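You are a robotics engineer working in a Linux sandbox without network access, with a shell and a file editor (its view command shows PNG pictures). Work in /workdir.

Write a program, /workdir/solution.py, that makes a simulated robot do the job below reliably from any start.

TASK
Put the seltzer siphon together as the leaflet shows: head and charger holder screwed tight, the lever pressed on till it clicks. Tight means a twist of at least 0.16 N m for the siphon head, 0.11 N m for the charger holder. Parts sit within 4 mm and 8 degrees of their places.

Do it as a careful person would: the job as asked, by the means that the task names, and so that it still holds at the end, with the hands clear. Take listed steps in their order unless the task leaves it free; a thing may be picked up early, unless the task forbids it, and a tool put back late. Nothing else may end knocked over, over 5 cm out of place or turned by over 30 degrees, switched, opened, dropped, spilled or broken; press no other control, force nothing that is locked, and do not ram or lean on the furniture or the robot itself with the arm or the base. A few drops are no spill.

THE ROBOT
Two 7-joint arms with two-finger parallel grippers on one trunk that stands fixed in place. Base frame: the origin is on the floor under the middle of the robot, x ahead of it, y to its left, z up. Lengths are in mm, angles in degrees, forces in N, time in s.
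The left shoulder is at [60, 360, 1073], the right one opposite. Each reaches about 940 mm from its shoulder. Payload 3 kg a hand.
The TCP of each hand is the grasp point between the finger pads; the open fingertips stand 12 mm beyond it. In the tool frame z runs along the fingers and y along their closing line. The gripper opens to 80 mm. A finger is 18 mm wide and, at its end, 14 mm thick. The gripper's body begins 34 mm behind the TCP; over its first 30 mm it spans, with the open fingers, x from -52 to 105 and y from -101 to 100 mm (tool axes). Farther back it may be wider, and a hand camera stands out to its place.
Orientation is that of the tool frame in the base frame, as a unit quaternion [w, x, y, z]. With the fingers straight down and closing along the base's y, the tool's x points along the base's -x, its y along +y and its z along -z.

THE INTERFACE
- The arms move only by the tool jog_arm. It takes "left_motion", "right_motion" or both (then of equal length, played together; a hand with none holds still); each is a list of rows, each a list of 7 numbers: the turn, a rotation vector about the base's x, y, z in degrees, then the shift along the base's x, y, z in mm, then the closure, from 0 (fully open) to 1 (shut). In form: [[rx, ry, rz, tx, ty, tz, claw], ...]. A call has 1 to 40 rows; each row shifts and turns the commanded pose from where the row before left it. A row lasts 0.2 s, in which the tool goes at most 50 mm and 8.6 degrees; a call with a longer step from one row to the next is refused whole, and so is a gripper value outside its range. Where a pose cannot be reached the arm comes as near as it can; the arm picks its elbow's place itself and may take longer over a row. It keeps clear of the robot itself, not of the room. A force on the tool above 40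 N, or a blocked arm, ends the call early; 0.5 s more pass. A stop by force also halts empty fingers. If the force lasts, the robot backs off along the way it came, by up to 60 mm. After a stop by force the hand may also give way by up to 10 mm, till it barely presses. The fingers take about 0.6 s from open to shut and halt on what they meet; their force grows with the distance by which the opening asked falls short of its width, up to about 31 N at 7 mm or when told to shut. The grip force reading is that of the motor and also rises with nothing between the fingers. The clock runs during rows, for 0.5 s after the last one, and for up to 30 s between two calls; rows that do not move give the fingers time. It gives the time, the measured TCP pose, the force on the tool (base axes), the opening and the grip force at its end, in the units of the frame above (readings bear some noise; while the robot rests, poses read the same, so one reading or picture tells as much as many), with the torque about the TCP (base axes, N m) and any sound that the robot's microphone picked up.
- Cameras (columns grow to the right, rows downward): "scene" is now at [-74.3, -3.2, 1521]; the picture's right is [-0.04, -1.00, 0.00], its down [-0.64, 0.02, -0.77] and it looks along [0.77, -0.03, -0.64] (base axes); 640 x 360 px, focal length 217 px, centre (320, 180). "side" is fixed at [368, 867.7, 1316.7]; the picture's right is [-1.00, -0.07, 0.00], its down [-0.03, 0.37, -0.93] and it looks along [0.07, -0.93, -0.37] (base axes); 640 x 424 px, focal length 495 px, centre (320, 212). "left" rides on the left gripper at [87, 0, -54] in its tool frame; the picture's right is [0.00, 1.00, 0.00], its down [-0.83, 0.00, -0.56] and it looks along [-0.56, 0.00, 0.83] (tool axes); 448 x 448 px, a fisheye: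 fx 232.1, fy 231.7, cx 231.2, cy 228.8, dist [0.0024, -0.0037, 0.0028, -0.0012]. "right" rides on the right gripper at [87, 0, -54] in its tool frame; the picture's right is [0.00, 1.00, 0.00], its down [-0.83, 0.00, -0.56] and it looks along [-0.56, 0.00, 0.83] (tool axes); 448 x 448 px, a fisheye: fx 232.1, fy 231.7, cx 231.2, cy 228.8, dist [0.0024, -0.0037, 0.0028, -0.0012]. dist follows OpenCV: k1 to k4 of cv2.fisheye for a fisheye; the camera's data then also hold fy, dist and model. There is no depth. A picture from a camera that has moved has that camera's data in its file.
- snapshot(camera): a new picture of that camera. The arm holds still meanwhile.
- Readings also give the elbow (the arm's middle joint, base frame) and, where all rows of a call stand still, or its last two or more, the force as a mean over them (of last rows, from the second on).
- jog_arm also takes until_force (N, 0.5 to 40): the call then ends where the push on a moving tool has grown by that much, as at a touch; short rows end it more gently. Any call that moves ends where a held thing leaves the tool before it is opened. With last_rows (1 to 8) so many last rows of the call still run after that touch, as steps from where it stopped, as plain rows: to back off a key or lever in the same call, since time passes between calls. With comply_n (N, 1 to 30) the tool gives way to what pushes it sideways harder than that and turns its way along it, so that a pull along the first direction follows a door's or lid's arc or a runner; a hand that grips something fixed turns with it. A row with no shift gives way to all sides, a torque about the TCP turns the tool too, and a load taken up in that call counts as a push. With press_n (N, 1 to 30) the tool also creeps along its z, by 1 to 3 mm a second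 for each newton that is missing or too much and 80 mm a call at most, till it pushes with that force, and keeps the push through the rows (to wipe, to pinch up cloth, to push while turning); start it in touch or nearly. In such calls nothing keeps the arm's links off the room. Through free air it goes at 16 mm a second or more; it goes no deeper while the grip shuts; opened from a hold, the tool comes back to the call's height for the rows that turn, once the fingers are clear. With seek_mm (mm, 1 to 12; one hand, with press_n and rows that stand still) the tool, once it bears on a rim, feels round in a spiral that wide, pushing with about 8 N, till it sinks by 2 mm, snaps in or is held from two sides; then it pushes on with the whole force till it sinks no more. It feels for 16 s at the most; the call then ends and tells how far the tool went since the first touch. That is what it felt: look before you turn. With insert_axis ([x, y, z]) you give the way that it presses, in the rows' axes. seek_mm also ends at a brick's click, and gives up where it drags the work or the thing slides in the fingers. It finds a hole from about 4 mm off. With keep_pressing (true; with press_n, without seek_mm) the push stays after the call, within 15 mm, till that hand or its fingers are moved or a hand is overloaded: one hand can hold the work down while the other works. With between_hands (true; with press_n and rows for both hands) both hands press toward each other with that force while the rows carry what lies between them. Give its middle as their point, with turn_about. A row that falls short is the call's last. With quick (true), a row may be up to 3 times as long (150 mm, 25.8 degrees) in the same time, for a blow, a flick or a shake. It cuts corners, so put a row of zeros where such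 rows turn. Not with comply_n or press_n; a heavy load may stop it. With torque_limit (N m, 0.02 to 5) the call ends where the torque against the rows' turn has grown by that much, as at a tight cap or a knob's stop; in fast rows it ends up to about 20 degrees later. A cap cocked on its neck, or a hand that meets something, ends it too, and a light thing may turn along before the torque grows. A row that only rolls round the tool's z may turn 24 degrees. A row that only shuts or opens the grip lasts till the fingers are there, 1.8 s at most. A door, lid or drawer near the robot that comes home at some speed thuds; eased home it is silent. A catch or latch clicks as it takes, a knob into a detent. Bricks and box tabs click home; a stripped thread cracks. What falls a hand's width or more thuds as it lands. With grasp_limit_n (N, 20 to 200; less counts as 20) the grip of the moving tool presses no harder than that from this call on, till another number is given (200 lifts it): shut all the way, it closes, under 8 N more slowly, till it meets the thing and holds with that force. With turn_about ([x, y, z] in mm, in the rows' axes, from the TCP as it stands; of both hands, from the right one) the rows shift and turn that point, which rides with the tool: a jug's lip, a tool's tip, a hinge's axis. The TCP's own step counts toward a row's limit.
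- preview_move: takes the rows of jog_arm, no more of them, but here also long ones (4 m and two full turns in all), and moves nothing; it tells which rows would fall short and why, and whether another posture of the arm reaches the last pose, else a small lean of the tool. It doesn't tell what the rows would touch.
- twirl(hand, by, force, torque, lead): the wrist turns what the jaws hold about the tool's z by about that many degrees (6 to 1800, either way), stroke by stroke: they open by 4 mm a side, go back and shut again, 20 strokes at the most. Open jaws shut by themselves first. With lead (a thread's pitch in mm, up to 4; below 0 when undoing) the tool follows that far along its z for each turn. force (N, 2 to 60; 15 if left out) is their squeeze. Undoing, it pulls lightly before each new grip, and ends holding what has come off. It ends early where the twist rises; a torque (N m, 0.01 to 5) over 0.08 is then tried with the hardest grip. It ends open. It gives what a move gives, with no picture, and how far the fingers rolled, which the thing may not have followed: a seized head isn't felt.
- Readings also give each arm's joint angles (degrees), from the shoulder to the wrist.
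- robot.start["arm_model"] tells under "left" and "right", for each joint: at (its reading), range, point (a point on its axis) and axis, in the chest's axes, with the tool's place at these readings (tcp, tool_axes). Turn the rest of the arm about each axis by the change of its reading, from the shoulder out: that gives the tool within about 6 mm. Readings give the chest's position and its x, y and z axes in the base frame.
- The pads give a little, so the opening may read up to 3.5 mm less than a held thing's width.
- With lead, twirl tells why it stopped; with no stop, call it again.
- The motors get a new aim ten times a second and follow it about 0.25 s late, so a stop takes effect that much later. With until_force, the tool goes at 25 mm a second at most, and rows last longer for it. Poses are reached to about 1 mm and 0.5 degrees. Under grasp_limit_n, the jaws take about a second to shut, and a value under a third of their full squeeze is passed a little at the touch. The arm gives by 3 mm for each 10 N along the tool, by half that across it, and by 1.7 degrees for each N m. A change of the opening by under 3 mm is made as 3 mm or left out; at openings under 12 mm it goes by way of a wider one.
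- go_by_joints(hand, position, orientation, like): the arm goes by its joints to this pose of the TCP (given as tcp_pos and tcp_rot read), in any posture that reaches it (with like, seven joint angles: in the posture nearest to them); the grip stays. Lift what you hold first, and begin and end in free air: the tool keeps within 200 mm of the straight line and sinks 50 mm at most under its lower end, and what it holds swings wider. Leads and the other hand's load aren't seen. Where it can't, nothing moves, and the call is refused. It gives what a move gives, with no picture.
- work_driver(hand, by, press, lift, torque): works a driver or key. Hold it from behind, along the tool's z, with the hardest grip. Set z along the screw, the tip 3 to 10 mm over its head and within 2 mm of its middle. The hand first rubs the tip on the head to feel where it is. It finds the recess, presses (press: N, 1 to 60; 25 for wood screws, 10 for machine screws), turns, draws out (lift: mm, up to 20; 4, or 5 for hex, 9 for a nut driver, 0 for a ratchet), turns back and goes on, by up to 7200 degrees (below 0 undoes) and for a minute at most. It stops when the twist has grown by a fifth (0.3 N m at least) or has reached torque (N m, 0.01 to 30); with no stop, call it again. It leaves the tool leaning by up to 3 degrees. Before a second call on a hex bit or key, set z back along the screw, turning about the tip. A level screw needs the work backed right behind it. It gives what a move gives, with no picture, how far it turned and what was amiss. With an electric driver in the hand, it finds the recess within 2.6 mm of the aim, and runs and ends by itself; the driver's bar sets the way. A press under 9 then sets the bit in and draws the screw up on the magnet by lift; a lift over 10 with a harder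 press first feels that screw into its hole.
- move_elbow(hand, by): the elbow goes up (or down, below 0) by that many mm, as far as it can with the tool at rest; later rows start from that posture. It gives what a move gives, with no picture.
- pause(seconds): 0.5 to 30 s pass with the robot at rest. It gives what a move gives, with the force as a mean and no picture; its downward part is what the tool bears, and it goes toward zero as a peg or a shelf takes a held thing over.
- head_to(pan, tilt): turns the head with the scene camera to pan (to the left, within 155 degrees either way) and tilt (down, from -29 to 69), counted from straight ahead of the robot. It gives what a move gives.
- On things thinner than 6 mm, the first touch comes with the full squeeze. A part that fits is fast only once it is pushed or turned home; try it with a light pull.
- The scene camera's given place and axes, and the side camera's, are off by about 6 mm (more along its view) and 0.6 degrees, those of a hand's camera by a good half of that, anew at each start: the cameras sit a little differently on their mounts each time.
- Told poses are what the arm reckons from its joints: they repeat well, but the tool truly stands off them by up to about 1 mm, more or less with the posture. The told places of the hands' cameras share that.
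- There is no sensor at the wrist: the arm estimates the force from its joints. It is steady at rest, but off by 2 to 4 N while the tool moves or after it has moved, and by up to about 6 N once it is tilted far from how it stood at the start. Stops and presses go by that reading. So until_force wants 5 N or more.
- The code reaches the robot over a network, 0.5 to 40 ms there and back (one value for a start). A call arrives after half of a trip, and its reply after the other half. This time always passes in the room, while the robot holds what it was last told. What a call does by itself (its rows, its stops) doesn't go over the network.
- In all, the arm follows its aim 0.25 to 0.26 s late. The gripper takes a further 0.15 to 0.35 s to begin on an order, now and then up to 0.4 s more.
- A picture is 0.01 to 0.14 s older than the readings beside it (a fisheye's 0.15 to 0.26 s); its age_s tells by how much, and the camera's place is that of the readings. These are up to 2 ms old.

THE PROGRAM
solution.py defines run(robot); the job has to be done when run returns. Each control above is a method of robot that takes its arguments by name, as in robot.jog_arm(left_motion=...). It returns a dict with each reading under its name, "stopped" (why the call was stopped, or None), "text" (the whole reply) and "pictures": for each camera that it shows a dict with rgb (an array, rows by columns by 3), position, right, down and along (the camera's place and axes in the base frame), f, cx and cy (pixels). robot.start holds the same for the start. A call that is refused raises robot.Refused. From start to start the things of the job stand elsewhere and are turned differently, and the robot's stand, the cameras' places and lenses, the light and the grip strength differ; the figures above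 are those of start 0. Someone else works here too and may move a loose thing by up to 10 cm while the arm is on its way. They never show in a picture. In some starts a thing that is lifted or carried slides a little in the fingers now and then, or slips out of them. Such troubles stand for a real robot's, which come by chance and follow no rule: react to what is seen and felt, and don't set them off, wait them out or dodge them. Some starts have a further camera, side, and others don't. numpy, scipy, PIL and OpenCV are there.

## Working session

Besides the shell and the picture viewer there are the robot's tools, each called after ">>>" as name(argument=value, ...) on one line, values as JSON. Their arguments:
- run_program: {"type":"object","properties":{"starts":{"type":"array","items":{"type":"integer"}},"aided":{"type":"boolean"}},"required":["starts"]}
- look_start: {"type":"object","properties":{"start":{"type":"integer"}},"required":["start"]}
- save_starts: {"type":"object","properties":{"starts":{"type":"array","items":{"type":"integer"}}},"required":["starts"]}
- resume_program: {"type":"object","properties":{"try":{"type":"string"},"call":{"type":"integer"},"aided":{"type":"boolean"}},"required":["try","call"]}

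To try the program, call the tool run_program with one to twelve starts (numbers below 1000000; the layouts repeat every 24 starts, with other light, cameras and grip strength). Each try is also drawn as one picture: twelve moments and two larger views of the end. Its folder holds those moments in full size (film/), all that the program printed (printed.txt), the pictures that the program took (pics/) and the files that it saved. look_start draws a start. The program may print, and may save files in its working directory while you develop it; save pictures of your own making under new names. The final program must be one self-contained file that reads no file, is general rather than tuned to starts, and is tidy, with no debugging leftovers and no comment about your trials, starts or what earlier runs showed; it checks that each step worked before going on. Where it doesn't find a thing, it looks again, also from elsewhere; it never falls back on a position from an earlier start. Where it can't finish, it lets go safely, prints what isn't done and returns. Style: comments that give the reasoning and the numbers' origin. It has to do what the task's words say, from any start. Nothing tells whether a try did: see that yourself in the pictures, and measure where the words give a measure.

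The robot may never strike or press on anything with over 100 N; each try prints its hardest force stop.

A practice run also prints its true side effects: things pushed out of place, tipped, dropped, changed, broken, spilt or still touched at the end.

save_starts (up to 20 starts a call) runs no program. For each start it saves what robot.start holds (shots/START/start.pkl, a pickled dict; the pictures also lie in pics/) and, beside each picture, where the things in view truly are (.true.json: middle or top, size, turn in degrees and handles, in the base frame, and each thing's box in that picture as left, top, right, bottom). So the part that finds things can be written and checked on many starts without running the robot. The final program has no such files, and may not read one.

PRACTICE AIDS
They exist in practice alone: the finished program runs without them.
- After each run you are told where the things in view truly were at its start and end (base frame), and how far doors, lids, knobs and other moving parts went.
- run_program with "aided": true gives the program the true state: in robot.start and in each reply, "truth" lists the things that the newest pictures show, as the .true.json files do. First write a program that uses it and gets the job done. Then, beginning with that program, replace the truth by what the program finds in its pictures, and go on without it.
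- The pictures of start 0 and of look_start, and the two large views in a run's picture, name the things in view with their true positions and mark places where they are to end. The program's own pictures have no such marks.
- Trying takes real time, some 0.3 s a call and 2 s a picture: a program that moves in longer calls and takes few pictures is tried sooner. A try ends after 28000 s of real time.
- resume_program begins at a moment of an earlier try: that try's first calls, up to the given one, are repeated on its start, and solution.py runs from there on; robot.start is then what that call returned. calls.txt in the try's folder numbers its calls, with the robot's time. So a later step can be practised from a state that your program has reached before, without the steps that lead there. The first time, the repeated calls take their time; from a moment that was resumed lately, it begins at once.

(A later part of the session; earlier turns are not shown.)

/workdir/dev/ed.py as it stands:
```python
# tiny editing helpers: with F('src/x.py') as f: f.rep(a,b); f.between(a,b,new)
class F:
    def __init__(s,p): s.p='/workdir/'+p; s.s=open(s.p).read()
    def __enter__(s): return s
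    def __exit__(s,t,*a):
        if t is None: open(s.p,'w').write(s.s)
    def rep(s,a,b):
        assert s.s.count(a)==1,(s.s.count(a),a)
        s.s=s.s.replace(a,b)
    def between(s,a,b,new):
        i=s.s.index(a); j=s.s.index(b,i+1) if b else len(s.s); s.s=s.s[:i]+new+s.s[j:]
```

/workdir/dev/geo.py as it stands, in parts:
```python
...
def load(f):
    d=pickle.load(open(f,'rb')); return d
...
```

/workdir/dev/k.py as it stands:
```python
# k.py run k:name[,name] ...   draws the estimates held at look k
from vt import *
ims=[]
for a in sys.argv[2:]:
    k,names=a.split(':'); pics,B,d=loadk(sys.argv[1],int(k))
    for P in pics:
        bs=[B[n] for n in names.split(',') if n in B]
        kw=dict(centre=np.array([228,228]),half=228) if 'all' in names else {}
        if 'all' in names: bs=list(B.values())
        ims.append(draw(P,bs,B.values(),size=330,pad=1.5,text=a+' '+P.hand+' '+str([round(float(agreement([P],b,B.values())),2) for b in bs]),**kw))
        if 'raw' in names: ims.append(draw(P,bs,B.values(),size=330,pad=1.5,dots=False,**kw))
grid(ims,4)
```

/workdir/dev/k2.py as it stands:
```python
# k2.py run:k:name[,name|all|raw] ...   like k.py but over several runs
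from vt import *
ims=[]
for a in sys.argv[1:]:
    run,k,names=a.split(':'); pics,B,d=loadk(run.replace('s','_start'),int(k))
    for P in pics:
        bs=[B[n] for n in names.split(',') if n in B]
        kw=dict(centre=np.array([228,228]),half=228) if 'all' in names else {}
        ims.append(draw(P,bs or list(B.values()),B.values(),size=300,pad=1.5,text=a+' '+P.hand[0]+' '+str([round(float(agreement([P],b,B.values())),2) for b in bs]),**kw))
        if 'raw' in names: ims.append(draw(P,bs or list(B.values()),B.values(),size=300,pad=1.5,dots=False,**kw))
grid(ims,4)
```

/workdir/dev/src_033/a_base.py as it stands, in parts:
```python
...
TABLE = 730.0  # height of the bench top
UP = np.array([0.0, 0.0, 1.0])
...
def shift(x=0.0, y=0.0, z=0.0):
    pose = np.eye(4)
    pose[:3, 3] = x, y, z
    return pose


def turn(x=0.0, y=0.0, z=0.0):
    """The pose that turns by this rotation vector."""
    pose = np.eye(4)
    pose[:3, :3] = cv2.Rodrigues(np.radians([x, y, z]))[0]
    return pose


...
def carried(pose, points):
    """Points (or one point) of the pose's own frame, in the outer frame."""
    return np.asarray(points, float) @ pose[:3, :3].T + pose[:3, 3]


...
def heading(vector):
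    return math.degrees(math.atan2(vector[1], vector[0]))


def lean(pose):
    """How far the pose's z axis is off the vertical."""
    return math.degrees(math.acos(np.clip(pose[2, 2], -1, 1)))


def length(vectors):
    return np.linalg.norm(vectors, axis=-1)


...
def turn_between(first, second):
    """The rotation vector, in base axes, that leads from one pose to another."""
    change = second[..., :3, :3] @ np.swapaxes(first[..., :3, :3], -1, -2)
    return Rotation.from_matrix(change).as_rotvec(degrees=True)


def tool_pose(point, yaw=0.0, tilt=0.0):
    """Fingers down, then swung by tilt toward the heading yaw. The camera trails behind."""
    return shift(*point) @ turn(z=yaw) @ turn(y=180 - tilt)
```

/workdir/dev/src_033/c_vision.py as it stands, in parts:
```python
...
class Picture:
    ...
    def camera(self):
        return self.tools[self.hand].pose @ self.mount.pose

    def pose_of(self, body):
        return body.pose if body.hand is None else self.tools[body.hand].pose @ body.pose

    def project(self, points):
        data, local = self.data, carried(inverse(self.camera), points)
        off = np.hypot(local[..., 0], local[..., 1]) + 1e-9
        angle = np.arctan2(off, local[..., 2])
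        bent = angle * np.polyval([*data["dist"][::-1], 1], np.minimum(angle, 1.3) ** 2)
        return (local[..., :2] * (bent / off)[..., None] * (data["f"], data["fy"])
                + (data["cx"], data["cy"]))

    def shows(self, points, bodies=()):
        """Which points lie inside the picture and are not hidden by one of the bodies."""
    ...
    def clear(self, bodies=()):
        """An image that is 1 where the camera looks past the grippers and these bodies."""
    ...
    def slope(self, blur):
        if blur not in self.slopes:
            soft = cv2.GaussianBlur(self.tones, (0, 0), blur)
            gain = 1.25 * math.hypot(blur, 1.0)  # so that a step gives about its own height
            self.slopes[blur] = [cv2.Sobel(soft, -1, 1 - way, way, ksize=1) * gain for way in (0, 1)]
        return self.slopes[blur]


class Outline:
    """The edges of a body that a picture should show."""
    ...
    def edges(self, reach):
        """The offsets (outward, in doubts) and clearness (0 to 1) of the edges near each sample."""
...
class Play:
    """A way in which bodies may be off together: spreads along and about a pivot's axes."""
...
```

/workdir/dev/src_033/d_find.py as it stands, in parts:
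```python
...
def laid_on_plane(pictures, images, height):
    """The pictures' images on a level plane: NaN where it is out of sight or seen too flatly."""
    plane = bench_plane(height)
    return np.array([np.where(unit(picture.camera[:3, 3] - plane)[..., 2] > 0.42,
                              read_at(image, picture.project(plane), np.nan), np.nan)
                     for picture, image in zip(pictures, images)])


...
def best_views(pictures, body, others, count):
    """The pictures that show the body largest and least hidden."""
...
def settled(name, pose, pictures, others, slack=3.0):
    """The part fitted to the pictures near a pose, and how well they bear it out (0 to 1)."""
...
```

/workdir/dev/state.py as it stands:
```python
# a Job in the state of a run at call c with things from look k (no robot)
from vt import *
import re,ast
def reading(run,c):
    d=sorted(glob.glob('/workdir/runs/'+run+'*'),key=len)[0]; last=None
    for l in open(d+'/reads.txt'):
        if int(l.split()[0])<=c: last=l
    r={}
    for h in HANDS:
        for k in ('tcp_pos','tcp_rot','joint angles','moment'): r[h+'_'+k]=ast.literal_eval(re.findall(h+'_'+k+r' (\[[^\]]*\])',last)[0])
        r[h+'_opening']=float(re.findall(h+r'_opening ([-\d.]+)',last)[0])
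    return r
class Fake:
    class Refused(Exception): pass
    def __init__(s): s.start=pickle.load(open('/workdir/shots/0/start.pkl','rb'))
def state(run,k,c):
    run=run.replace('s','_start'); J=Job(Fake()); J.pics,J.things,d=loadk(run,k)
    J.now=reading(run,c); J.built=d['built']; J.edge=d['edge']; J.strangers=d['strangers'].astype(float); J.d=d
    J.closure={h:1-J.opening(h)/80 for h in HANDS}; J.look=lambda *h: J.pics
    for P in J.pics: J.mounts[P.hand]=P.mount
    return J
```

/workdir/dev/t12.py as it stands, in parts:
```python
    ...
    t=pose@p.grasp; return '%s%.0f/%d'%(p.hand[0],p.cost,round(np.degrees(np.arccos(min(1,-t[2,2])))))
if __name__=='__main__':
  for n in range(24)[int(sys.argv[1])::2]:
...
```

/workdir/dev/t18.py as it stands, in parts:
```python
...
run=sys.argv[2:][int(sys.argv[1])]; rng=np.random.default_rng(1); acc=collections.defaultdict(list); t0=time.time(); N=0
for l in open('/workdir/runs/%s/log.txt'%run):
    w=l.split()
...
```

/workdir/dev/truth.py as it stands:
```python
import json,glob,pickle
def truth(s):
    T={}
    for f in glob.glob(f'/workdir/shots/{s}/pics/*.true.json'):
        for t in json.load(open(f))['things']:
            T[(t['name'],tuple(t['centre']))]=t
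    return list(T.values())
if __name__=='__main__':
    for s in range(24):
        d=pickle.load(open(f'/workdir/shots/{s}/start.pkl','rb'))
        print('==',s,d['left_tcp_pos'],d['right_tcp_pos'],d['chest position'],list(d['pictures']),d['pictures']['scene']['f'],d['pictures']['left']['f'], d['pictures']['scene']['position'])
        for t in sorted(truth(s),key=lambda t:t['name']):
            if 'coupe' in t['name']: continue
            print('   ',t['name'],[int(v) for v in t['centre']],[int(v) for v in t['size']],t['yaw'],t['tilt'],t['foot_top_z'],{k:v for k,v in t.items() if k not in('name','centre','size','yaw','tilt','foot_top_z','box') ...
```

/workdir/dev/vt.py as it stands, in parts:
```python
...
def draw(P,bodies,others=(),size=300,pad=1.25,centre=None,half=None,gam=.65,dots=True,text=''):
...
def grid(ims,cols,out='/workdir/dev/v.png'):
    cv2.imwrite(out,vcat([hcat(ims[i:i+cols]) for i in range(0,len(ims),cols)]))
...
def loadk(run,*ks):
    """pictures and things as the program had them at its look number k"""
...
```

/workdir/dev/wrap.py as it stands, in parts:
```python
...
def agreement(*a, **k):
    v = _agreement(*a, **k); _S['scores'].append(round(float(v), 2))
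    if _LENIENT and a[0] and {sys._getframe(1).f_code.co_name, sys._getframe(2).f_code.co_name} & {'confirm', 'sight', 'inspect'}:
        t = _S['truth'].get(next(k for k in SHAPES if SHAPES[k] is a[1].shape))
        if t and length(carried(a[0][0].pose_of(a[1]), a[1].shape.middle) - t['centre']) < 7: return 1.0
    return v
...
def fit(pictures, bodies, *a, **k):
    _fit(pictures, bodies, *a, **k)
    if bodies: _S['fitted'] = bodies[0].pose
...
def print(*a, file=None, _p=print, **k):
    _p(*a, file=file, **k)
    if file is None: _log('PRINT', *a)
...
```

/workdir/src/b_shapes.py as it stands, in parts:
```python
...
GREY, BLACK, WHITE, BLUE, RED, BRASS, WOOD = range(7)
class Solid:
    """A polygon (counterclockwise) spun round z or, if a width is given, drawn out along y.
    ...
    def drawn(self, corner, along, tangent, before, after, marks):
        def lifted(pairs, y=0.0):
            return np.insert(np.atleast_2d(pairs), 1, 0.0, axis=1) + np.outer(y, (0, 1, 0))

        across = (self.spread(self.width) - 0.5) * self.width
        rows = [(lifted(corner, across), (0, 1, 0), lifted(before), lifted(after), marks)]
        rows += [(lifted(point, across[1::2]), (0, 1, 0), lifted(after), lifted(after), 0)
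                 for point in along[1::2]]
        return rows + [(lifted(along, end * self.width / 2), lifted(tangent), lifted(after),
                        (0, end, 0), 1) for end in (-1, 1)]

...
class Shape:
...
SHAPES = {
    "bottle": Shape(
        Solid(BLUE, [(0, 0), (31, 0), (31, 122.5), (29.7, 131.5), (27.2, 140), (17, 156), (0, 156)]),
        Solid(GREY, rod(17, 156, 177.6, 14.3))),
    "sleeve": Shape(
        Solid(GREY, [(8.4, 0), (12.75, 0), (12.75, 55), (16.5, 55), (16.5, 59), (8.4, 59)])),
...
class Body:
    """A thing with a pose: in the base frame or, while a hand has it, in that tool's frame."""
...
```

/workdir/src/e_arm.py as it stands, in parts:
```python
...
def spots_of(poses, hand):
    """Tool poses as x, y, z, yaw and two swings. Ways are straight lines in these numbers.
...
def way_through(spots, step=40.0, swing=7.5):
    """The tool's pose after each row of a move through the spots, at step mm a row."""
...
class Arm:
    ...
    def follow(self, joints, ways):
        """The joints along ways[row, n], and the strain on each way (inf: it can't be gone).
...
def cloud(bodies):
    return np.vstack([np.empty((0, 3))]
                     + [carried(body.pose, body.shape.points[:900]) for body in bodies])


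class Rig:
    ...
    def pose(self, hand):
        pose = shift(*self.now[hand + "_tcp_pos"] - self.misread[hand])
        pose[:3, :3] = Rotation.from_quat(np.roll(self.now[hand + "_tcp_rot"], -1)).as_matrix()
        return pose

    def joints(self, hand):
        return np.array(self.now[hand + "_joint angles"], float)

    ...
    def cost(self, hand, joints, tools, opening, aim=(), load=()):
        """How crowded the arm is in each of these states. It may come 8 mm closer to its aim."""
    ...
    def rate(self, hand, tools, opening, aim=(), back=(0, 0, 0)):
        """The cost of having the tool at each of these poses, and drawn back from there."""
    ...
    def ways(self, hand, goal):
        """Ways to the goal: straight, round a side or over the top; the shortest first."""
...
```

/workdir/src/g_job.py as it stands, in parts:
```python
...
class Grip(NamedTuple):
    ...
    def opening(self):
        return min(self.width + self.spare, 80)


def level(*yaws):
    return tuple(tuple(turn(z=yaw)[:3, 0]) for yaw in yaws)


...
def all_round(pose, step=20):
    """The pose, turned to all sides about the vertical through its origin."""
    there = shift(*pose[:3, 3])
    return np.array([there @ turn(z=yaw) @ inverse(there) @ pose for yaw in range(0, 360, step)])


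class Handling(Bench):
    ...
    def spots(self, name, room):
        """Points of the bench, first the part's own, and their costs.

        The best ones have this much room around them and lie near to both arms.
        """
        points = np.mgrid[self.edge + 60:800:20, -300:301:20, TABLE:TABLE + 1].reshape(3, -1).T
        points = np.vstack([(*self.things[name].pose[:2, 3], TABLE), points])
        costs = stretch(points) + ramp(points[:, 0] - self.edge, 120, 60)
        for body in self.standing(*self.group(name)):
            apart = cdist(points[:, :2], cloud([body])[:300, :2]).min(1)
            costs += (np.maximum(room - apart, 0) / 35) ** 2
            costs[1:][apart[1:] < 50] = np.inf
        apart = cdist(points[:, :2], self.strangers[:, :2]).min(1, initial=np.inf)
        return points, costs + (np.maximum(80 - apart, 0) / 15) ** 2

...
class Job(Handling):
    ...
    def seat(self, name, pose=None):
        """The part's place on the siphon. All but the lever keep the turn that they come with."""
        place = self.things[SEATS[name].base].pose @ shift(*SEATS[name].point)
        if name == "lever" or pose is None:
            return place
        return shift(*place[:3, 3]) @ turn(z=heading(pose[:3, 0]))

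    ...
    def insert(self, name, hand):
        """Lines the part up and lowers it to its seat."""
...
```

```bash
cd /workdir/dev; sed -n 50,80p vt.py; cat > t22.py <<'EOF'
# crops of dropped parts, from the nearest survey pictures
from vt import *
import re
def last_survey(run):
    L=open('/workdir/runs/%s/log.txt'%run).read()
    m=re.findall(r'LAST (\d+)',L); n=int(m[0]) if m else int(re.findall(r'survey k(\d+)',L)[-1])-8
    pics=[];T={}
    for k in range(n+1,n+9):
        p,B,d=loadk(run,k); pics+=p; T.update(d['truth'])
    return pics,B,T,d
if __name__=='__main__':
  ims=[]
  for run,name in [('033_start11','head'),('033_start3','head'),('033_start6','head'),('034_start110','head'),('034_start111','head'),('033_start6','lever'),('033_start10','sleeve'),('033_start3','sleeve'),('033_start9','tube'),('033_start2','tube')]:
    pics,B,T,d=last_survey(run); c=np.array(T[name]['centre']); print(run,{k:v for k,v in T[name].items() if k!='box'})
    pics=[P for P in pics if P.shows(c[None],P.grippers)[0]]; pics.sort(key=lambda P:length(P.camera[:3,3]-c))
    for P in pics[0:3:2]:
        ims.append(draw(P,[B['bottle']],size=240,centre=P.project(c),half=70 if name=='tube' else 40,dots=False,text=run[2:].replace('_start','s')+name))
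  grid(ims,5)
EOF
python3 t22.py
```

```text
            for u,b in zip(o.pixels@M[:,:2].T+M[:,2],o.border):
                cv2.circle(im,tuple(np.round(u*16).astype(int)),10,(0,255,0) if b else (255,0,255),-1,cv2.LINE_AA,4)
    cv2.putText(im,text,(2,12),0,.42,(0,255,255))
    return im
def grid(ims,cols,out='/workdir/dev/v.png'):
    cv2.imwrite(out,vcat([hcat(ims[i:i+cols]) for i in range(0,len(ims),cols)]))
def six(T): return np.r_[T[:3,3],turn_between(np.eye(4),T)]
def loadk(run,*ks):
    """pictures and things as the program had them at its look number k"""
    d0=sorted(glob.glob('/workdir/runs/'+run+'*'),key=len)[0]; pics=[]; mounts=None
    for k in ks[::-1]:
        d=pickle.load(open(f'{d0}/k{k:03d}.pkl','rb'))
        if mounts is None: mounts={h:Body(None,m,h) for h,m in d['mounts'].items()}; last=d
        tools={h:Body(None,T) for h,T in d['tools'].items()}
        pics=[Picture(p,h,mounts[h],tools,d['open'],d.get('greys',{}).get(h,np.array([90,85,82.]))) for h,p in d['pics']]+pics
    return pics,{k:Body(SHAPES[k],T,h) for k,(T,h) in last['things'].items()},last
MOUNT = camera_pose({"position": (87, 0, -54), "right": (0, 1, 0), "down": (-0.83, 0, -0.56), "along": (-0.56, 0, 0.83)})
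033_start11 {'name': 'siphon head', 'centre': [729.0, -592.0, 757.0], 'size': [86.0, 76.0, 64.0], 'yaw': 104.0, 'tilt': 131, 'foot_top_z': [696.0, 819.0]}
033_start3 {'name': 'siphon head', 'centre': [812.0, -178.0, 757.0], 'size': [86.0, 76.0, 64.0], 'yaw': -169.0, 'tilt': 131, 'foot_top_z': [696.0, 819.0]}
033_start6 {'name': 'siphon head', 'centre': [778.0, -127.0, 753.0], 'size': [86.0, 76.0, 64.0], 'yaw': 54.0, 'tilt': 45, 'foot_top_z': [691.0, 816.0]}
034_start110 {'name': 'siphon head', 'centre': [689.0, -286.0, 748.0], 'size': [86.0, 76.0, 64.0], 'yaw': -82.0, 'tilt': 151, 'foot_top_z': [693.0, 804.0]}
034_start111 {'name': 'siphon head', 'centre': [744.0, 67.0, 753.0], 'size': [86.0, 76.0, 64.0], 'yaw': 147.0, 'tilt': 45, 'foot_top_z': [690.0, 817.0]}
033_start6 {'name': 'siphon lever', 'centre': [746.0, 27.0, 741.0], 'size': [62.0, 19.0, 17.0], 'yaw': -21.0, 'tilt': 96, 'foot_top_z': [729.0, 753.0]}
033_start10 {'name': 'neck sleeve', 'centre': [737.0, 201.0, 745.0], 'size': [33.0, 33.0, 59.0], 'yaw': 113.0, 'tilt': 86, 'foot_top_z': [720.0, 769.0]}
033_start3 {'name': 'neck sleeve', 'centre': [618.0, 204.0, 759.0], 'size': [33.0, 33.0, 59.0], 'yaw': 172.0, 'tilt': 180, 'foot_top_z': [730.0, 789.0]}
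033_start9 {'name': 'riser tube', 'centre': [745.0, 1.0, 739.0], 'size': [27.0, 27.0, 178.0], 'yaw': 11.0, 'tilt': 87, 'foot_top_z': [715.0, 763.0]}
033_start2 {'name': 'riser tube', 'centre': [778.0, -49.0, 739.0], 'size': [27.0, 27.0, 178.0], 'yaw': -170.0, 'tilt': 87, 'foot_top_z': [719.0, 759.0]}
```

View /workdir/dev/v.png

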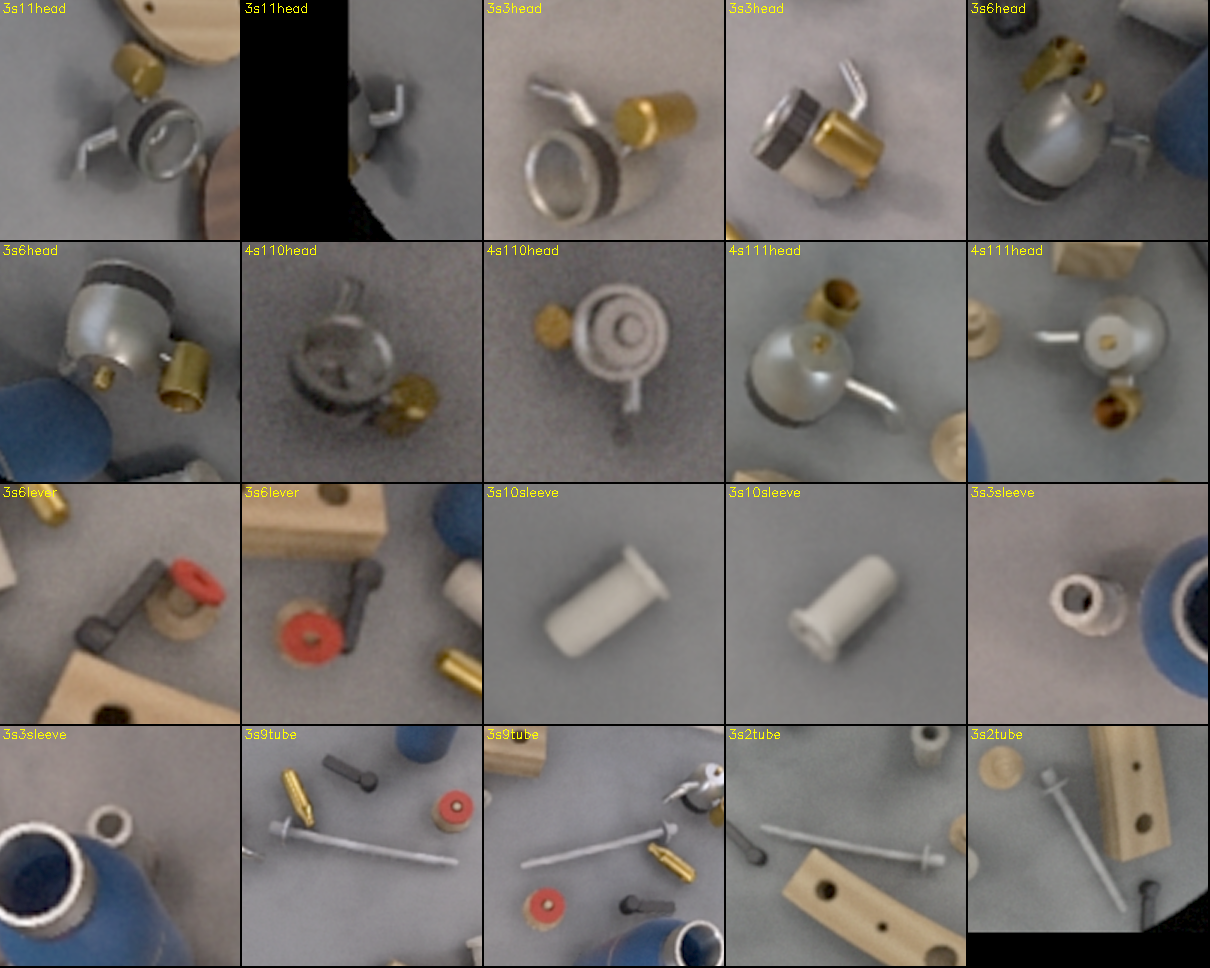

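```bash
cd /workdir/dev; cat > t23.py <<'EOF'
from vt import *
from scipy.spatial import ConvexHull
def rests(name,com):
    P=SHAPES[name].points; H=ConvexHull(P); E=H.equations; h=-(E[:,:3]@com+E[:,3])
    out=[]
    for i in np.argsort(h):
        near=E[:,:3]@E[i,:3]>np.cos(np.radians(12))
        foot=com+h[i]*E[i,:3]
        if (E[:,:3]@foot+E[:,3]).max()<.02 and not any(o[0]@E[i,:3]>.97 for o in out): out.append((E[i,:3],h[i]))
    return out
for name,com,c in [('head',(1,4,28),(19,14,32.3)),('lever',(-18,0,6),(-21.5,0,8.5))]:
    for n,h in rests(name,np.array(com,float)):
        print(name,'down',n,'tilt %.1f az %.0f'%(np.degrees(np.arccos(-n[2])),heading(n)),'com h %.1f'%h,'centre z %.1f'%(TABLE+h-(np.array(c)-com)@n), 'line z',[round(float(np.array(l)@n),2) for l in level(126,135,144)])
EOF
python3 t23.py
```

```text
head down [-0.96  0.27  0.05] tilt 92.6 az 165 com h 23.3 centre z 767.7 line z [0.78, 0.87, 0.94]
head down [-0.  0. -1.] tilt 0.0 az 180 com h 26.7 centre z 761.0 line z [0.0, 0.0, 0.0]
head down [ 0.33 -0.94  0.05] tilt 92.6 az -71 com h 26.8 centre z 760.1 line z [-0.96, -0.9, -0.82]
head down [ 0.04 -1.    0.05] tilt 92.6 az -88 com h 27.3 centre z 766.4 line z [-0.83, -0.73, -0.62]
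head down [-0.44 -0.9   0.05] tilt 92.6 az -116 com h 27.4 centre z 774.1 line z [-0.47, -0.32, -0.17]
head down [-0.2  -0.98  0.05] tilt 92.6 az -102 com h 27.5 centre z 770.8 line z [-0.67, -0.55, -0.41]
head down [ 0.37 -0.67  0.64] tilt 129.8 az -61 com h 29.5 centre z 756.7 line z [-0.76, -0.74, -0.7]
head down [ 0.04 -0.77  0.64] tilt 129.8 az -87 com h 30.2 centre z 764.4 line z [-0.64, -0.57, -0.48]
head down [-0.36 -0.68  0.64] tilt 129.8 az -118 com h 30.2 centre z 770.8 line z [-0.33, -0.22, -0.1]
head down [0.45 0.21 0.87] tilt 150.4 az 25 com h 31.3 centre z 747.4 line z [-0.1, -0.17, -0.24]
head down [ 0.45 -0.12  0.88] tilt 152.0 az -15 com h 32.9 centre z 752.2 line z [-0.36, -0.41, -0.44]
head down [ 0.34  0.51 -0.79] tilt 37.5 az 56 com h 33.4 centre z 755.7 line z [0.21, 0.12, 0.02]
head down [-0.08  0.28  0.96] tilt 163.0 az 105 com h 33.9 centre z 758.3 line z [0.27, 0.25, 0.23]
head down [-0.47  0.5  -0.73] tilt 43.3 az 133 com h 34.3 centre z 770.8 line z [0.68, 0.69, 0.67]
head down [ 0.65  0.76 -0.  ] tilt 90.0 az 50 com h 38.4 centre z 749.2 line z [0.24, 0.08, -0.07]
lever down [-0. -0. -1.] tilt 0.0 az -180 com h 6.0 centre z 738.5 line z [0.0, 0.0, 0.0]
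lever down [-0.06 -1.    0.  ] tilt 90.0 az -94 com h 8.1 centre z 737.9 line z [-0.77, -0.66, -0.54]
lever down [-0.06  1.   -0.  ] tilt 90.0 az 94 com h 8.1 centre z 737.9 line z [0.84, 0.75, 0.64]
lever down [-0.16 -0.    0.99] tilt 170.8 az -180 com h 9.2 centre z 736.1 line z [0.09, 0.11, 0.13]
lever down [-1. -0.  0.] tilt 90.0 az -180 com h 33.8 centre z 760.3 line z [0.59, 0.71, 0.81]
```

```bash
cd /workdir/dev; grep -B3 "c109 " ../runs/034_start115/log.txt | cut -c1-200; cat > /tmp/t.py <<'EOF'
import sys; sys.path.insert(0,'/workdir/dev')
from state import *
for run,k,c in (('034s115',25,109),):
    J=state(run,k,c); b=J.things['tube']; b.hand=None; b.pose=shift(z=31.8)@J.seat('tube'); hand='left'; aim=[b,*J.siphon]
    tools = all_round(tool_pose(carried(b.pose, b.shape.top + 24 * UP)))
    print(J.rate(hand,tools,0,aim), spots_of(J.pose(hand),hand), J.opening(hand), J.joints(hand))
    print(J.cost(hand,J.joints(hand)[None],J.pose(hand)[None],45,aim), spots_of(J.pose('right'),'right'))
    costs = J.rate(hand, tools, 0, aim) + length(turn_between(J.pose(hand), tools)) / 90; goal=tools[costs.argmin()]; print(spots_of(goal,hand))
    arm=J.arms[hand]
    for way in J.ways(hand,goal)[:3]:
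        fine = way_through(spots_of([J.pose(hand), *way], hand), 21, 5); track, strain = arm.follow(J.joints(hand), fine[:, None]); print(strain,track[-1],J.cost(hand, track[:len(fine), 0], fine,45,aim))
EOF
python3 /tmp/t.py; python3 k2.py 034s109:39:lever,raw 034s109:41:lever,raw
```

```text
c101 t196  sight k24 bottle err[ 0.4 -0.8 -0.2] | tube err[ 0.1 -1.   0.8] lean 0.6/1 slid [-0.8 -1.6 -1.5 -0.3  0.4  0.4] [0.77, 0.82, 0.82]
c105 t199  sight k25 bottle err[ 0.4 -1.  -0.2] | tube err[ 0.1 -1.5 -0. ] slid [-0.7 -1.6 -2.  -0.5  0.3  0.7] [0.79, 0.83, 0.84]
c107 t208  sank [np.float64(31.8)] at [597.  139.7 938.3 -45.5  -0.6  11.5] op 7.6
c109 t212 PRINT tube: no free way for the left hand
[inf inf inf inf inf inf inf inf inf inf inf inf inf inf inf inf inf inf] [[596.9  141.   998.4  -45.4   -0.56  11.46]] 45.7 [ 19.9  15.6   3.6 107.   -5.   68.4 -19.7]
[inf] [[ 478.6    38.5  1020.6    39.77    0.35  -25.18]]
[[595.71 141.61 990.4    0.     0.    -0.  ]]
[0.] [[ 22.22  10.24  -0.05 117.83   0.    51.93  22.16]] [inf inf inf inf inf inf inf inf inf inf inf inf inf inf]
[0.] [[ 22.4   10.24  -0.24 117.83   0.05  51.93  22.13]] [inf inf inf inf inf inf inf inf inf inf inf inf inf inf inf inf]
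[0.] [[ 22.27  10.24  -0.1  117.83   0.02  51.93  22.16]] [inf inf inf inf inf inf inf inf inf inf inf inf inf inf inf inf]
```

View /workdir/dev/v.png

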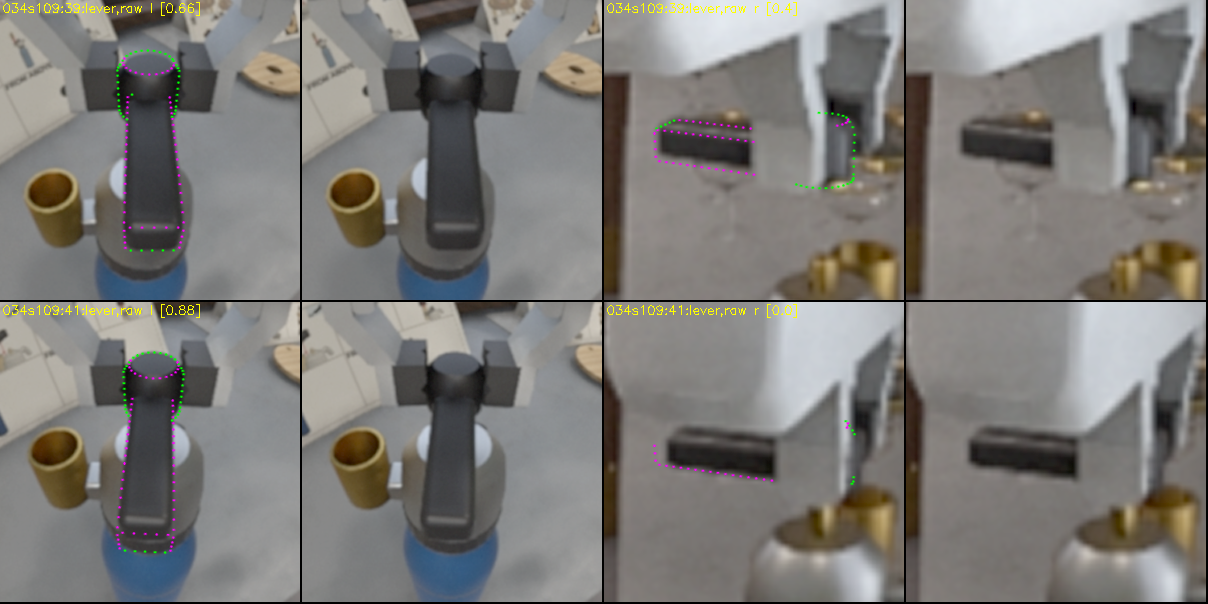

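```bash
cd /workdir/dev; cat > /tmp/t.py <<'EOF'
import sys; sys.path.insert(0,'/workdir/dev')
from vt import *
for d in sorted(glob.glob('/workdir/runs/034_*')):
    out=[]
    for f in sorted(glob.glob(d+'/k*.pkl'))[:40]:
        k=pickle.load(open(f,'rb')); T=k['truth']; th=k['things']
        if k['by']!='sight' or 'seal' not in T or 'bottle' not in T or 'seal' not in th: continue
        held=[n for n,(p,h) in th.items() if h]
        if th['seal'][0][2,3]<800 and not held==['seal']: continue
        def P(n): p,h=th[n]; return (k['tools'][h]@p if h else p)
        c=np.array(T['bottle']['centre'])[:2]; b=P('bottle')[:2,3]
        s='%s se%s t%s'%(held[0][:2] if held else '--',(P('seal')[:2,3]-b).round(1),(np.array(T['seal']['centre'])[:2]-c).astype(int))
        if 'tube' in T and length(np.array(T['tube']['centre'])[:2]-c)<10: s+=' tu%s'%(np.array(T['tube']['centre'])[:2]-c).astype(int)
        if not out or out[-1][:2]!=s[:2]: out.append(s)
        else: out[-1]=s
    print(d[-3:],' | '.join(out[:5]))
EOF
python3 /tmp/t.py; for s in 115 106 112 110; do grep -E "sank" ../runs/034_start$s/log.txt | sed -n 4p | cut -c1-100; c=$(grep -E "sank" ../runs/034_start$s/log.txt | sed -n 4p | cut -d' ' -f1 | tr -d c); for k in $((c-1)) $c $((c+1)); do grep "^$k " ../runs/034_start$s/reads.txt | grep -oE "left_tcp_pos [^]]*]|left_contact_force [^]]*]|left_moment [^]]*]" | tr '\n' ' '; echo; done; done
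```

```text
105 se se[0.4 0.6] t[0 1] | -- se[0. 0.] t[0 1] | tu se[-0.1  0.2] t[0 1] tu[0 0]
106 se se[ 0.2 -0.2] t[1 0] | -- se[0. 0.] t[0 0] | tu se[-0.1 -0.2] t[0 0] tu[ 1 -1] | -- se[-0.1 -0.2] t[2 2] tu[3 3]
107 se se[ 0.1 -0.4] t[0 0] | -- se[0. 0.] t[1 1] | tu se[0.5 0.7] t[1 1] tu[0 2] | -- se[0.6 0.7] t[1 2] tu[1 3] | he se[0.5 0.7] t[1 2] tu[1 3]
109 se se[ 0.  -0.1] t[ 0 -1] | -- se[0. 0.] t[1 0] | tu se[ 0.6 -0.4] t[1 0] tu[1 0] | -- se[ 0.6 -0.4] t[ 1 -1] tu[ 1 -2] | he se[ 0.6 -0.4] t[ 1 -1] tu[ 1 -2]
110 se se[-0.   0.1] t[0 1] | -- se[0. 0.] t[2 0] | tu se[ 1.7 -0.3] t[2 0] tu[2 0] | -- se[ 1.7 -0.3] t[2 0] tu[ 2 -1]
111 se se[ 0.3 -0.3] t[0 0] | -- se[0. 0.] t[0 0] | tu se[ 0.2 -0.4] t[0 0] tu[0 0] | -- se[ 0.2 -0.4] t[1 0] tu[2 0]
112 se se[ 0.1 -0.4] t[ 1 -1] | -- se[0. 0.] t[0 0] | tu se[0.3 0.3] t[0 0] tu[0 0] | -- se[0.3 0.3] t[1 0] tu[ 2 -1] | he se[0.3 0.3] t[1 0] tu[ 2 -1]
113 se se[ 0.1 -0.1] t[0 0] | -- se[0. 0.] t[0 1] | tu se[-0.2  0.2] t[0 1] tu[-1  1] | -- se[-0.2  0.2] t[0 2] tu[0 3] | he se[-0.2  0.2] t[0 2] tu[0 3]
114 
115 se se[-0.   0.1] t[1 0] | -- se[0. 0.] t[1 0] | tu se[0.3 0.4] t[1 0] tu[1 1] | -- se[0.3 0.4] t[-3 -2] tu[-4 -2]
116 se se[-0.3  0.1] t[0 1] | -- se[0. 0.] t[2 1] | tu se[1.  0.2] t[2 1] tu[2 2] | -- se[1.  0.2] t[2 1] tu[3 0] | he se[1.  0.1] t[2 1] tu[3 0]
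117 se se[-0.2 -0.1] t[-1  0] | -- se[0. 0.] t[0 2] | tu se[-0.1  1.9] t[0 2] tu[0 2]
c107 t208  sank [np.float64(31.8)] at [597.  139.7 938.3 -45.5  -0.6  11.5] op 7.6
left_tcp_pos [597.3, 141.2, 1070.6] left_contact_force [0.0, -1.3, 0.6] left_moment [0.2, -0.02, 0.22] 
left_tcp_pos [597.2, 140.5, 938.2] left_contact_force [0.8, -0.9, -0.1] left_moment [0.11, 0.04, 0.05] 
left_tcp_pos [597.4, 140.9, 938.2] left_contact_force [0.7, -0.8, 0.2] left_moment [0.08, -0.06, 0.1] 
c105 t207  sank [np.float64(31.4)] at [642.3 104.  933.6 -38.7   0.1 -34.7] op 7.0
left_tcp_pos [643.3, 102.8, 1067.1] left_contact_force [0.2, -2.8, 0.0] left_moment [0.06, 0.06, 0.16] 
left_tcp_pos [642.8, 103.5, 933.7] left_contact_force [0.1, -2.1, -1.8] left_moment [0.01, -0.07, 0.06] 
left_tcp_pos [642.7, 103.5, 933.8] left_contact_force [0.2, -2.0, -1.6] left_moment [-0.01, -0.05, 0.05] 
c106 t219  sank [np.float64(37.7)] at [720.4  39.  942.2 -37.    0.3  -0.1] op 8.0
left_tcp_pos [720.2, 39.8, 1069.3] left_contact_force [-0.5, 1.4, -0.5] left_moment [-0.24, -0.05, 0.13] 
left_tcp_pos [720.9, 39.1, 942.1] left_contact_force [0.7, 0.6, 9.5] left_moment [-0.21, 0.03, 0.16] 
left_tcp_pos [720.8, 39.0, 942.1] left_contact_force [-0.1, 1.0, 0.7] left_moment [-0.25, -0.03, 0.16] 
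c105 t212  sank [np.float64(36.0)] at [ 602.1 -143.5  940.1  -23.8   -0.1   -0.1] op 8.0
left_tcp_pos [601.3, -141.6, 1069.6] left_contact_force [-2.0, -0.8, -0.2] left_moment [0.05, -0.13, -0.05] 
left_tcp_pos [601.5, -142.7, 940.1] left_contact_force [-0.3, 0.2, 6.7] left_moment [-0.28, 0.04, 0.09] 
left_tcp_pos [601.4, -142.8, 940.2] left_contact_force [-0.3, 1.2, 1.1] left_moment [-0.33, 0.03, 0.07] 
```

```bash
cd /workdir/dev; grep -hE "sight.*lever err" ../runs/029_*/log.txt ../runs/034_*/log.txt | sed -E 's/.*sight (k[0-9]+) head (err\[[^]]*\]).*lever (err.*)/\1 \2 \3/' | cut -c1-150 | awk 'NR%2==0' | head -24; cat > /tmp/t.py <<'EOF'
import sys; sys.path.insert(0,'/workdir/dev')
from vt import *
ims=[]
import re
for run in ('034_start109','034_start112','034_start107'):
    k=int(re.findall(r'sight k(\d+).*lever err',open('/workdir/runs/%s/log.txt'%run).read())[0])
    pics,B,d=loadk(run,k); B2=loadk(run,k+1)[1]
    for P in pics: ims.append(draw(P,[B2['lever']],B.values(),size=420,pad=1.2,gam=.5))
grid(ims[0::2]+ims[1::2],3)
EOF
python3 /tmp/t.py
```

```text
k42 err[-0.9  0.4  0.3] err[-0.1 -0.3 -0.8] dyaw 0.3 lean 2.1/1 slid [-2.3 -0.1  0.5 -0.  -0.9  1.5] [0.97, 0.69, 0.71, 0.67, 0.75, 0.61, 0.63]
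k39 err[1.7 0.3 0.3] err[0.1 0.6 0. ] dyaw -0.1 lean 2.0/0 slid [-2.9 -0.  -0.8 -0.   1.8  0.7] [0.93, 0.63, 0.66, 0.63, 0.7, 0.54, 0.66]
k59 err[-0.5 -1.5  0.3] err[-0.5 -0.8  0.2] dyaw -0.4 lean 0.1/2 slid [ 2.6 -0.   0.1 -0.   1.8 -0.8] [0.94, 0.82, 0.8]
k40 err[0.8 0.8 0.3] err[0.1 0.6 0.4] dyaw -0.2 lean 1.5/0 slid [-0.  -0.  -0.7  0.   1.4 -0.5] [0.97, 0.67, 0.69, 0.68, 0.62, 0.66, 0.56]
k42 err[0.9 0.1 0.3] err[-0.   0.2 -0.5] dyaw 0.8 lean 0.3/2 slid [ 0.1  0.  -1.1  0.   1.6 -0.5] [0.94, 0.74, 0.75, 0.74, 0.75, 0.57, 0.68]
k48 err[-0.6 -2.4  0.3] err[-1.1 -0.2 -0.5] dyaw -0.0 lean 1.3/1 slid [ 0.2 -0.  -1.3  0.   2.   1.3] [0.9, 0.63, 0.61, 0.61, 0.58, 0.47, 0.59]
k50 err[-1.1 -2.3  0.3] err[-1.1 -0.6 -0.1] dyaw -0.6 lean 0.6/3 slid [ 0.2 -0.1 -1.7  0.   3.9  1.1] [0.89, 0.61, 0.59, 0.58, 0.6, 0.45, 0.45]
k42 err[0.8 2.3 0.3] err[ 0.7 -0.3 -0.2] dyaw 1.1 lean 0.7/1 slid [ 0.2  0.  -1.5  0.   2.1 -6.6] [0.93, 0.78, 0.79]
k50 err[ 0.  -0.5  0.3] err[ 0.5 -0.6  0.1] dyaw -0.5 lean 0.5/1 slid [ 0.2 -0.  -0.2 -0.   0.7  0.6] [0.98, 0.75, 0.76, 0.75, 0.75, 0.65, 0.63]
k52 err[ 0.7 -0.5  0.3] err[ 0.9  0.  -0.1] dyaw -0.4 lean 0.3/1 slid [-0.3 -0.  -0.4 -0.1  0.4  0.7] [0.98, 0.72, 0.72, 0.71, 0.72, 0.58, 0.57]
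k43 err[-1.4  0.5  0.3] err[-0.5 -0.6 -0.4] dyaw 0.1 lean 0.3/2 slid [ 0.1 -0.4 -0.9 -0.1  1.6  0.7] [0.97, 0.72, 0.72, 0.63, 0.7, 0.53, 0.48]
k109 err[-1.3  1.   0.3] err[-0.7  2.1 -0.1] dyaw 0.8 lean 0.1/1 slid [ 1.8 -0.1 -0.8 -0.1  0.5  0.5] [0.91, 0.67, 0.69, 0.68, 0.67, 0.58, 0.58]
k40 err[0.6 0.3 0.3] err[1.3 0.4 0.4] dyaw 0.3 lean 0.4/1 slid [ 1.4 -0.3 -0.9 -0.   1.6 -0.2] [0.93, 0.67, 0.67, 0.66, 0.66, 0.51, 0.6]
k40 err[-0.1 -0.9  0.3] err[-2.9  1.   0.4] dyaw 0.2 lean 3.5/4 slid [-3.1 -0.1  0.2 -0.  -2.4 -3.2] [0.97, 0.59, 0.72, 0.61, 0.7, 0.47, 0.63]
k39 err[-1.2  1.1  0.3] err[-0.2  0.5 -0.6] dyaw 0.7 lean 1.7/0 slid [-0.4 -0.1 -1.   0.   1.5 -0.4] [0.93, 0.63, 0.63, 0.62, 0.6, 0.59, 0.67]
k40 err[0.9 1.3 0.3] err[ 0.4  1.2 -0.5] dyaw 0.1 lean 1.4/0 slid [-0.1 -0.  -0.1 -0.   1.3  0.7] [0.97, 0.83, 0.83]
k66 err[-0.3 -0.5  0.3] err[-0.6 -1.5 -0. ] dyaw -0.1 lean 1.5/0 slid [-1.4 -0.1 -0.2 -0.   1.3  0.9] [0.97, 0.81, 0.8]
k119 err[0.3 0.3 0.3] err[ 1.   0.8 -0.4] dyaw 0.4 lean 1.4/1 slid [-0.1 -0.1 -0.2  0.   1.1 -0.1] [0.95, 0.85, 0.81]
```

View /workdir/dev/v.png

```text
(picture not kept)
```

```bash
cd /workdir/dev; cat > /tmp/e.py <<'EOF'
import sys; sys.path.insert(0,'/workdir/dev')
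from ed import F
with F('src/b_shapes.py') as f:
    f.rep("(0, end, 0), 1) for end","(0, end, 0), (1, 0, 0)) for end")
EOF
python3 /tmp/e.py
cat > t24.py <<'EOF'
# lever sizes from in-hand pictures: Gauss-Newton by coordinate search on the edge residuals
from vt import *
import re
S=[]
for d in sorted(glob.glob('/workdir/runs/029_*')+glob.glob('/workdir/runs/034_*')):
    for k in re.findall(r'sight k(\d+).*lever err',open(d+'/log.txt').read())[:2]:
        run=d.split('/')[-1]; pics,B,dd=loadk(run,int(k)); B2=loadk(run,int(k)+1)[1]
        if B2['lever'].hand is None or run=='034_start109' and k!='39': continue
        sip=[B2['bottle'],B2['head']]; w=Play([pics[1].tools[pics[1].hand]],[1.5,1.5,1.5,.2,.2,.2])
        fit(pics,sip,[Play(sip,[3,3,0,0,0,3]),w],list(B2.values()),(4,2,2)); S.append((pics,B2['lever'],sip,dd['truth']['lever']))
def shape(p):
    lo,hi,w,L,r,top,ch=p
    return Shape(Solid(BLACK,[(0,0),(r,0),(r,top-ch),(7.4,top),(0,top)]),Solid(BLACK,[(-L,lo),(-7,lo),(-7,hi),(-L,hi)],width=w))
def score(p,show=False):
    sh=shape(p); tot=[]; E=[]
    for pics,b,sip,t in S:
        b=Body(sh,b.pose,b.hand); fit(pics,[b],[Play([b],[2,.3,2,.3,1.5,2],np.eye(4))],sip,(3,2))
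        for P in pics:
            o=Outline(P,b,sip)
            if len(o.points)>10: off,cl=o.edges(2); tot.append(np.average((cl*np.exp(-.5*(off/.5)**2)).max(0),weights=o.weight))
        T=pics[0].pose_of(b); E.append([*(T[:3,:3].T@(carried(T,(-21.5,0,8.5))-t['centre'])),np.degrees(T[2,0]),agreement(pics,b,sip)])
    if show: print(np.mean(E,0),np.std(E,0))
    return np.mean(tot)
p=np.array([0,9.8,12,51.8,9.2,17,3]); best=score(p,1); print(len(S),best)
for st in (.8,.4,.4,.2):
    for i in range(7):
        for s in (st,-st):
            q=p.copy(); q[i]+=s; v=score(q)
            if v>best: p,best=q,v; break
    print(p,best,flush=True)
score(p,1)
EOF
time python3 t24.py
```

```text
[ 0.19 -0.01 -0.12 -1.2   0.77] [1.21 1.01 0.41 0.85 0.06]
20 0.49378973908664003
[ 0.8  9.8 12.  51.   9.2 17.   3. ] 0.5239524068688471
[ 0.8 10.2 12.  50.6  9.6 16.6  3.4] 0.5387490740604194
[ 0.8 10.2 12.  50.6  9.6 16.6  3.8] 0.5398203076368212
[ 0.8 10.2 12.2 50.8  9.6 16.6  3.8] 0.543749905789636
[-0.23 -0.   -0.36  0.06  0.82] [1.06 1.02 0.42 0.66 0.05]
real	0m28.315s
user	0m27.585s
sys	0m0.485s
```

```bash
cd /workdir/dev; cat > /tmp/t.py <<'EOF'
import sys; sys.path.insert(0,'/workdir/dev')
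from t22 import *
ims=[]
for run in ('033_start9','033_start2','033_start4','033_start16','033_start17','033_start18'):
    pics,B,T,d=last_survey(run); S=d['strangers'].astype(float); others=[B[k] for k in ('bottle','rack','peg')]
    imgs=[]
    for P in pics:
        busy = length(np.concatenate(P.slope(0.7), -1)) > 0.16
        busy = cv2.dilate(busy.astype(np.float32), np.ones((3, 3))); imgs.append(np.where(P.clear(others) > 0, busy, np.float32(np.nan)))
    L=laid_on_plane(pics,imgs,741.); like=(np.nansum(L,0)/(np.isfinite(L).sum(0)+.5))**2
    im=np.repeat((like*255).astype(np.uint8)[...,None],3,2)
    for p in S[S[:,2]<750]:
        i,j=int((p[0]-450)/4),int((p[1]+760)/4); im[max(i-1,0):i+1,max(j-1,0):j+1,2]=200
    im=cv2.resize(im[::-1,::-1],None,fx=1.8,fy=1.8)
    for n in ('tube','sleeve'):
        c=T[n]['centre']; cv2.putText(im,n[0],(int((560-c[1])/4*1.8)+6,int((1040-c[0])/4*1.8)),0,.5,(0,255,0))
    ims.append(im)
grid(ims,2)
for run in ('033_start6','034_start111'):
    pics,B,T,d=last_survey(run); t=T['head']; best=[]
    for yaw in range(0,360,15):
        R=turn(z=yaw)@turn(y=45)@turn(z=-56); pose=shift(*t['centre'])@R@shift(-19,-14,-32.3)
        best.append(settled('head',pose,pics,[B['bottle']]))
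    b,s=max(best,key=lambda e:e[1]); V=best_views(pics,b,[B['bottle']],6)
    for _ in range(2): fit(V,[b],[Play([b],[3,3,3,5,5,5],shift(*b.middle))],[B['bottle']],(3,2))
    print(run,s,agreement(V,b,[B['bottle']]),'tilt',lean(b.pose),'az',heading(-b.pose[2,:3]),'low',cloud([b])[:,2].min(),carried(b.pose,(19,14,32.3)),t['centre'],[carried(b.pose,s.samples[:,0])[:,2].min().round(1) for s in b.shape.solids])
EOF
python3 /tmp/t.py
```

```text
033_start6 0.6715426120788808 0.726018873547711 tilt 45.80448764424772 az 50.44089045288364 low 729.1739992085193 [ 777.51 -125.49  753.37] [778.0, -127.0, 753.0] [np.float64(731.0), np.float64(740.7), np.float64(782.2), np.float64(728.9), np.float64(748.0), np.float64(730.1)]
034_start111 0.59180438912767 0.645890850787342 tilt 44.50609790226558 az 48.990554019597916 low 729.5202870806728 [743.28  67.38 753.15] [744.0, 67.0, 753.0] [np.float64(730.4), np.float64(740.3), np.float64(782.1), np.float64(729.3), np.float64(747.4), np.float64(729.3)]
```

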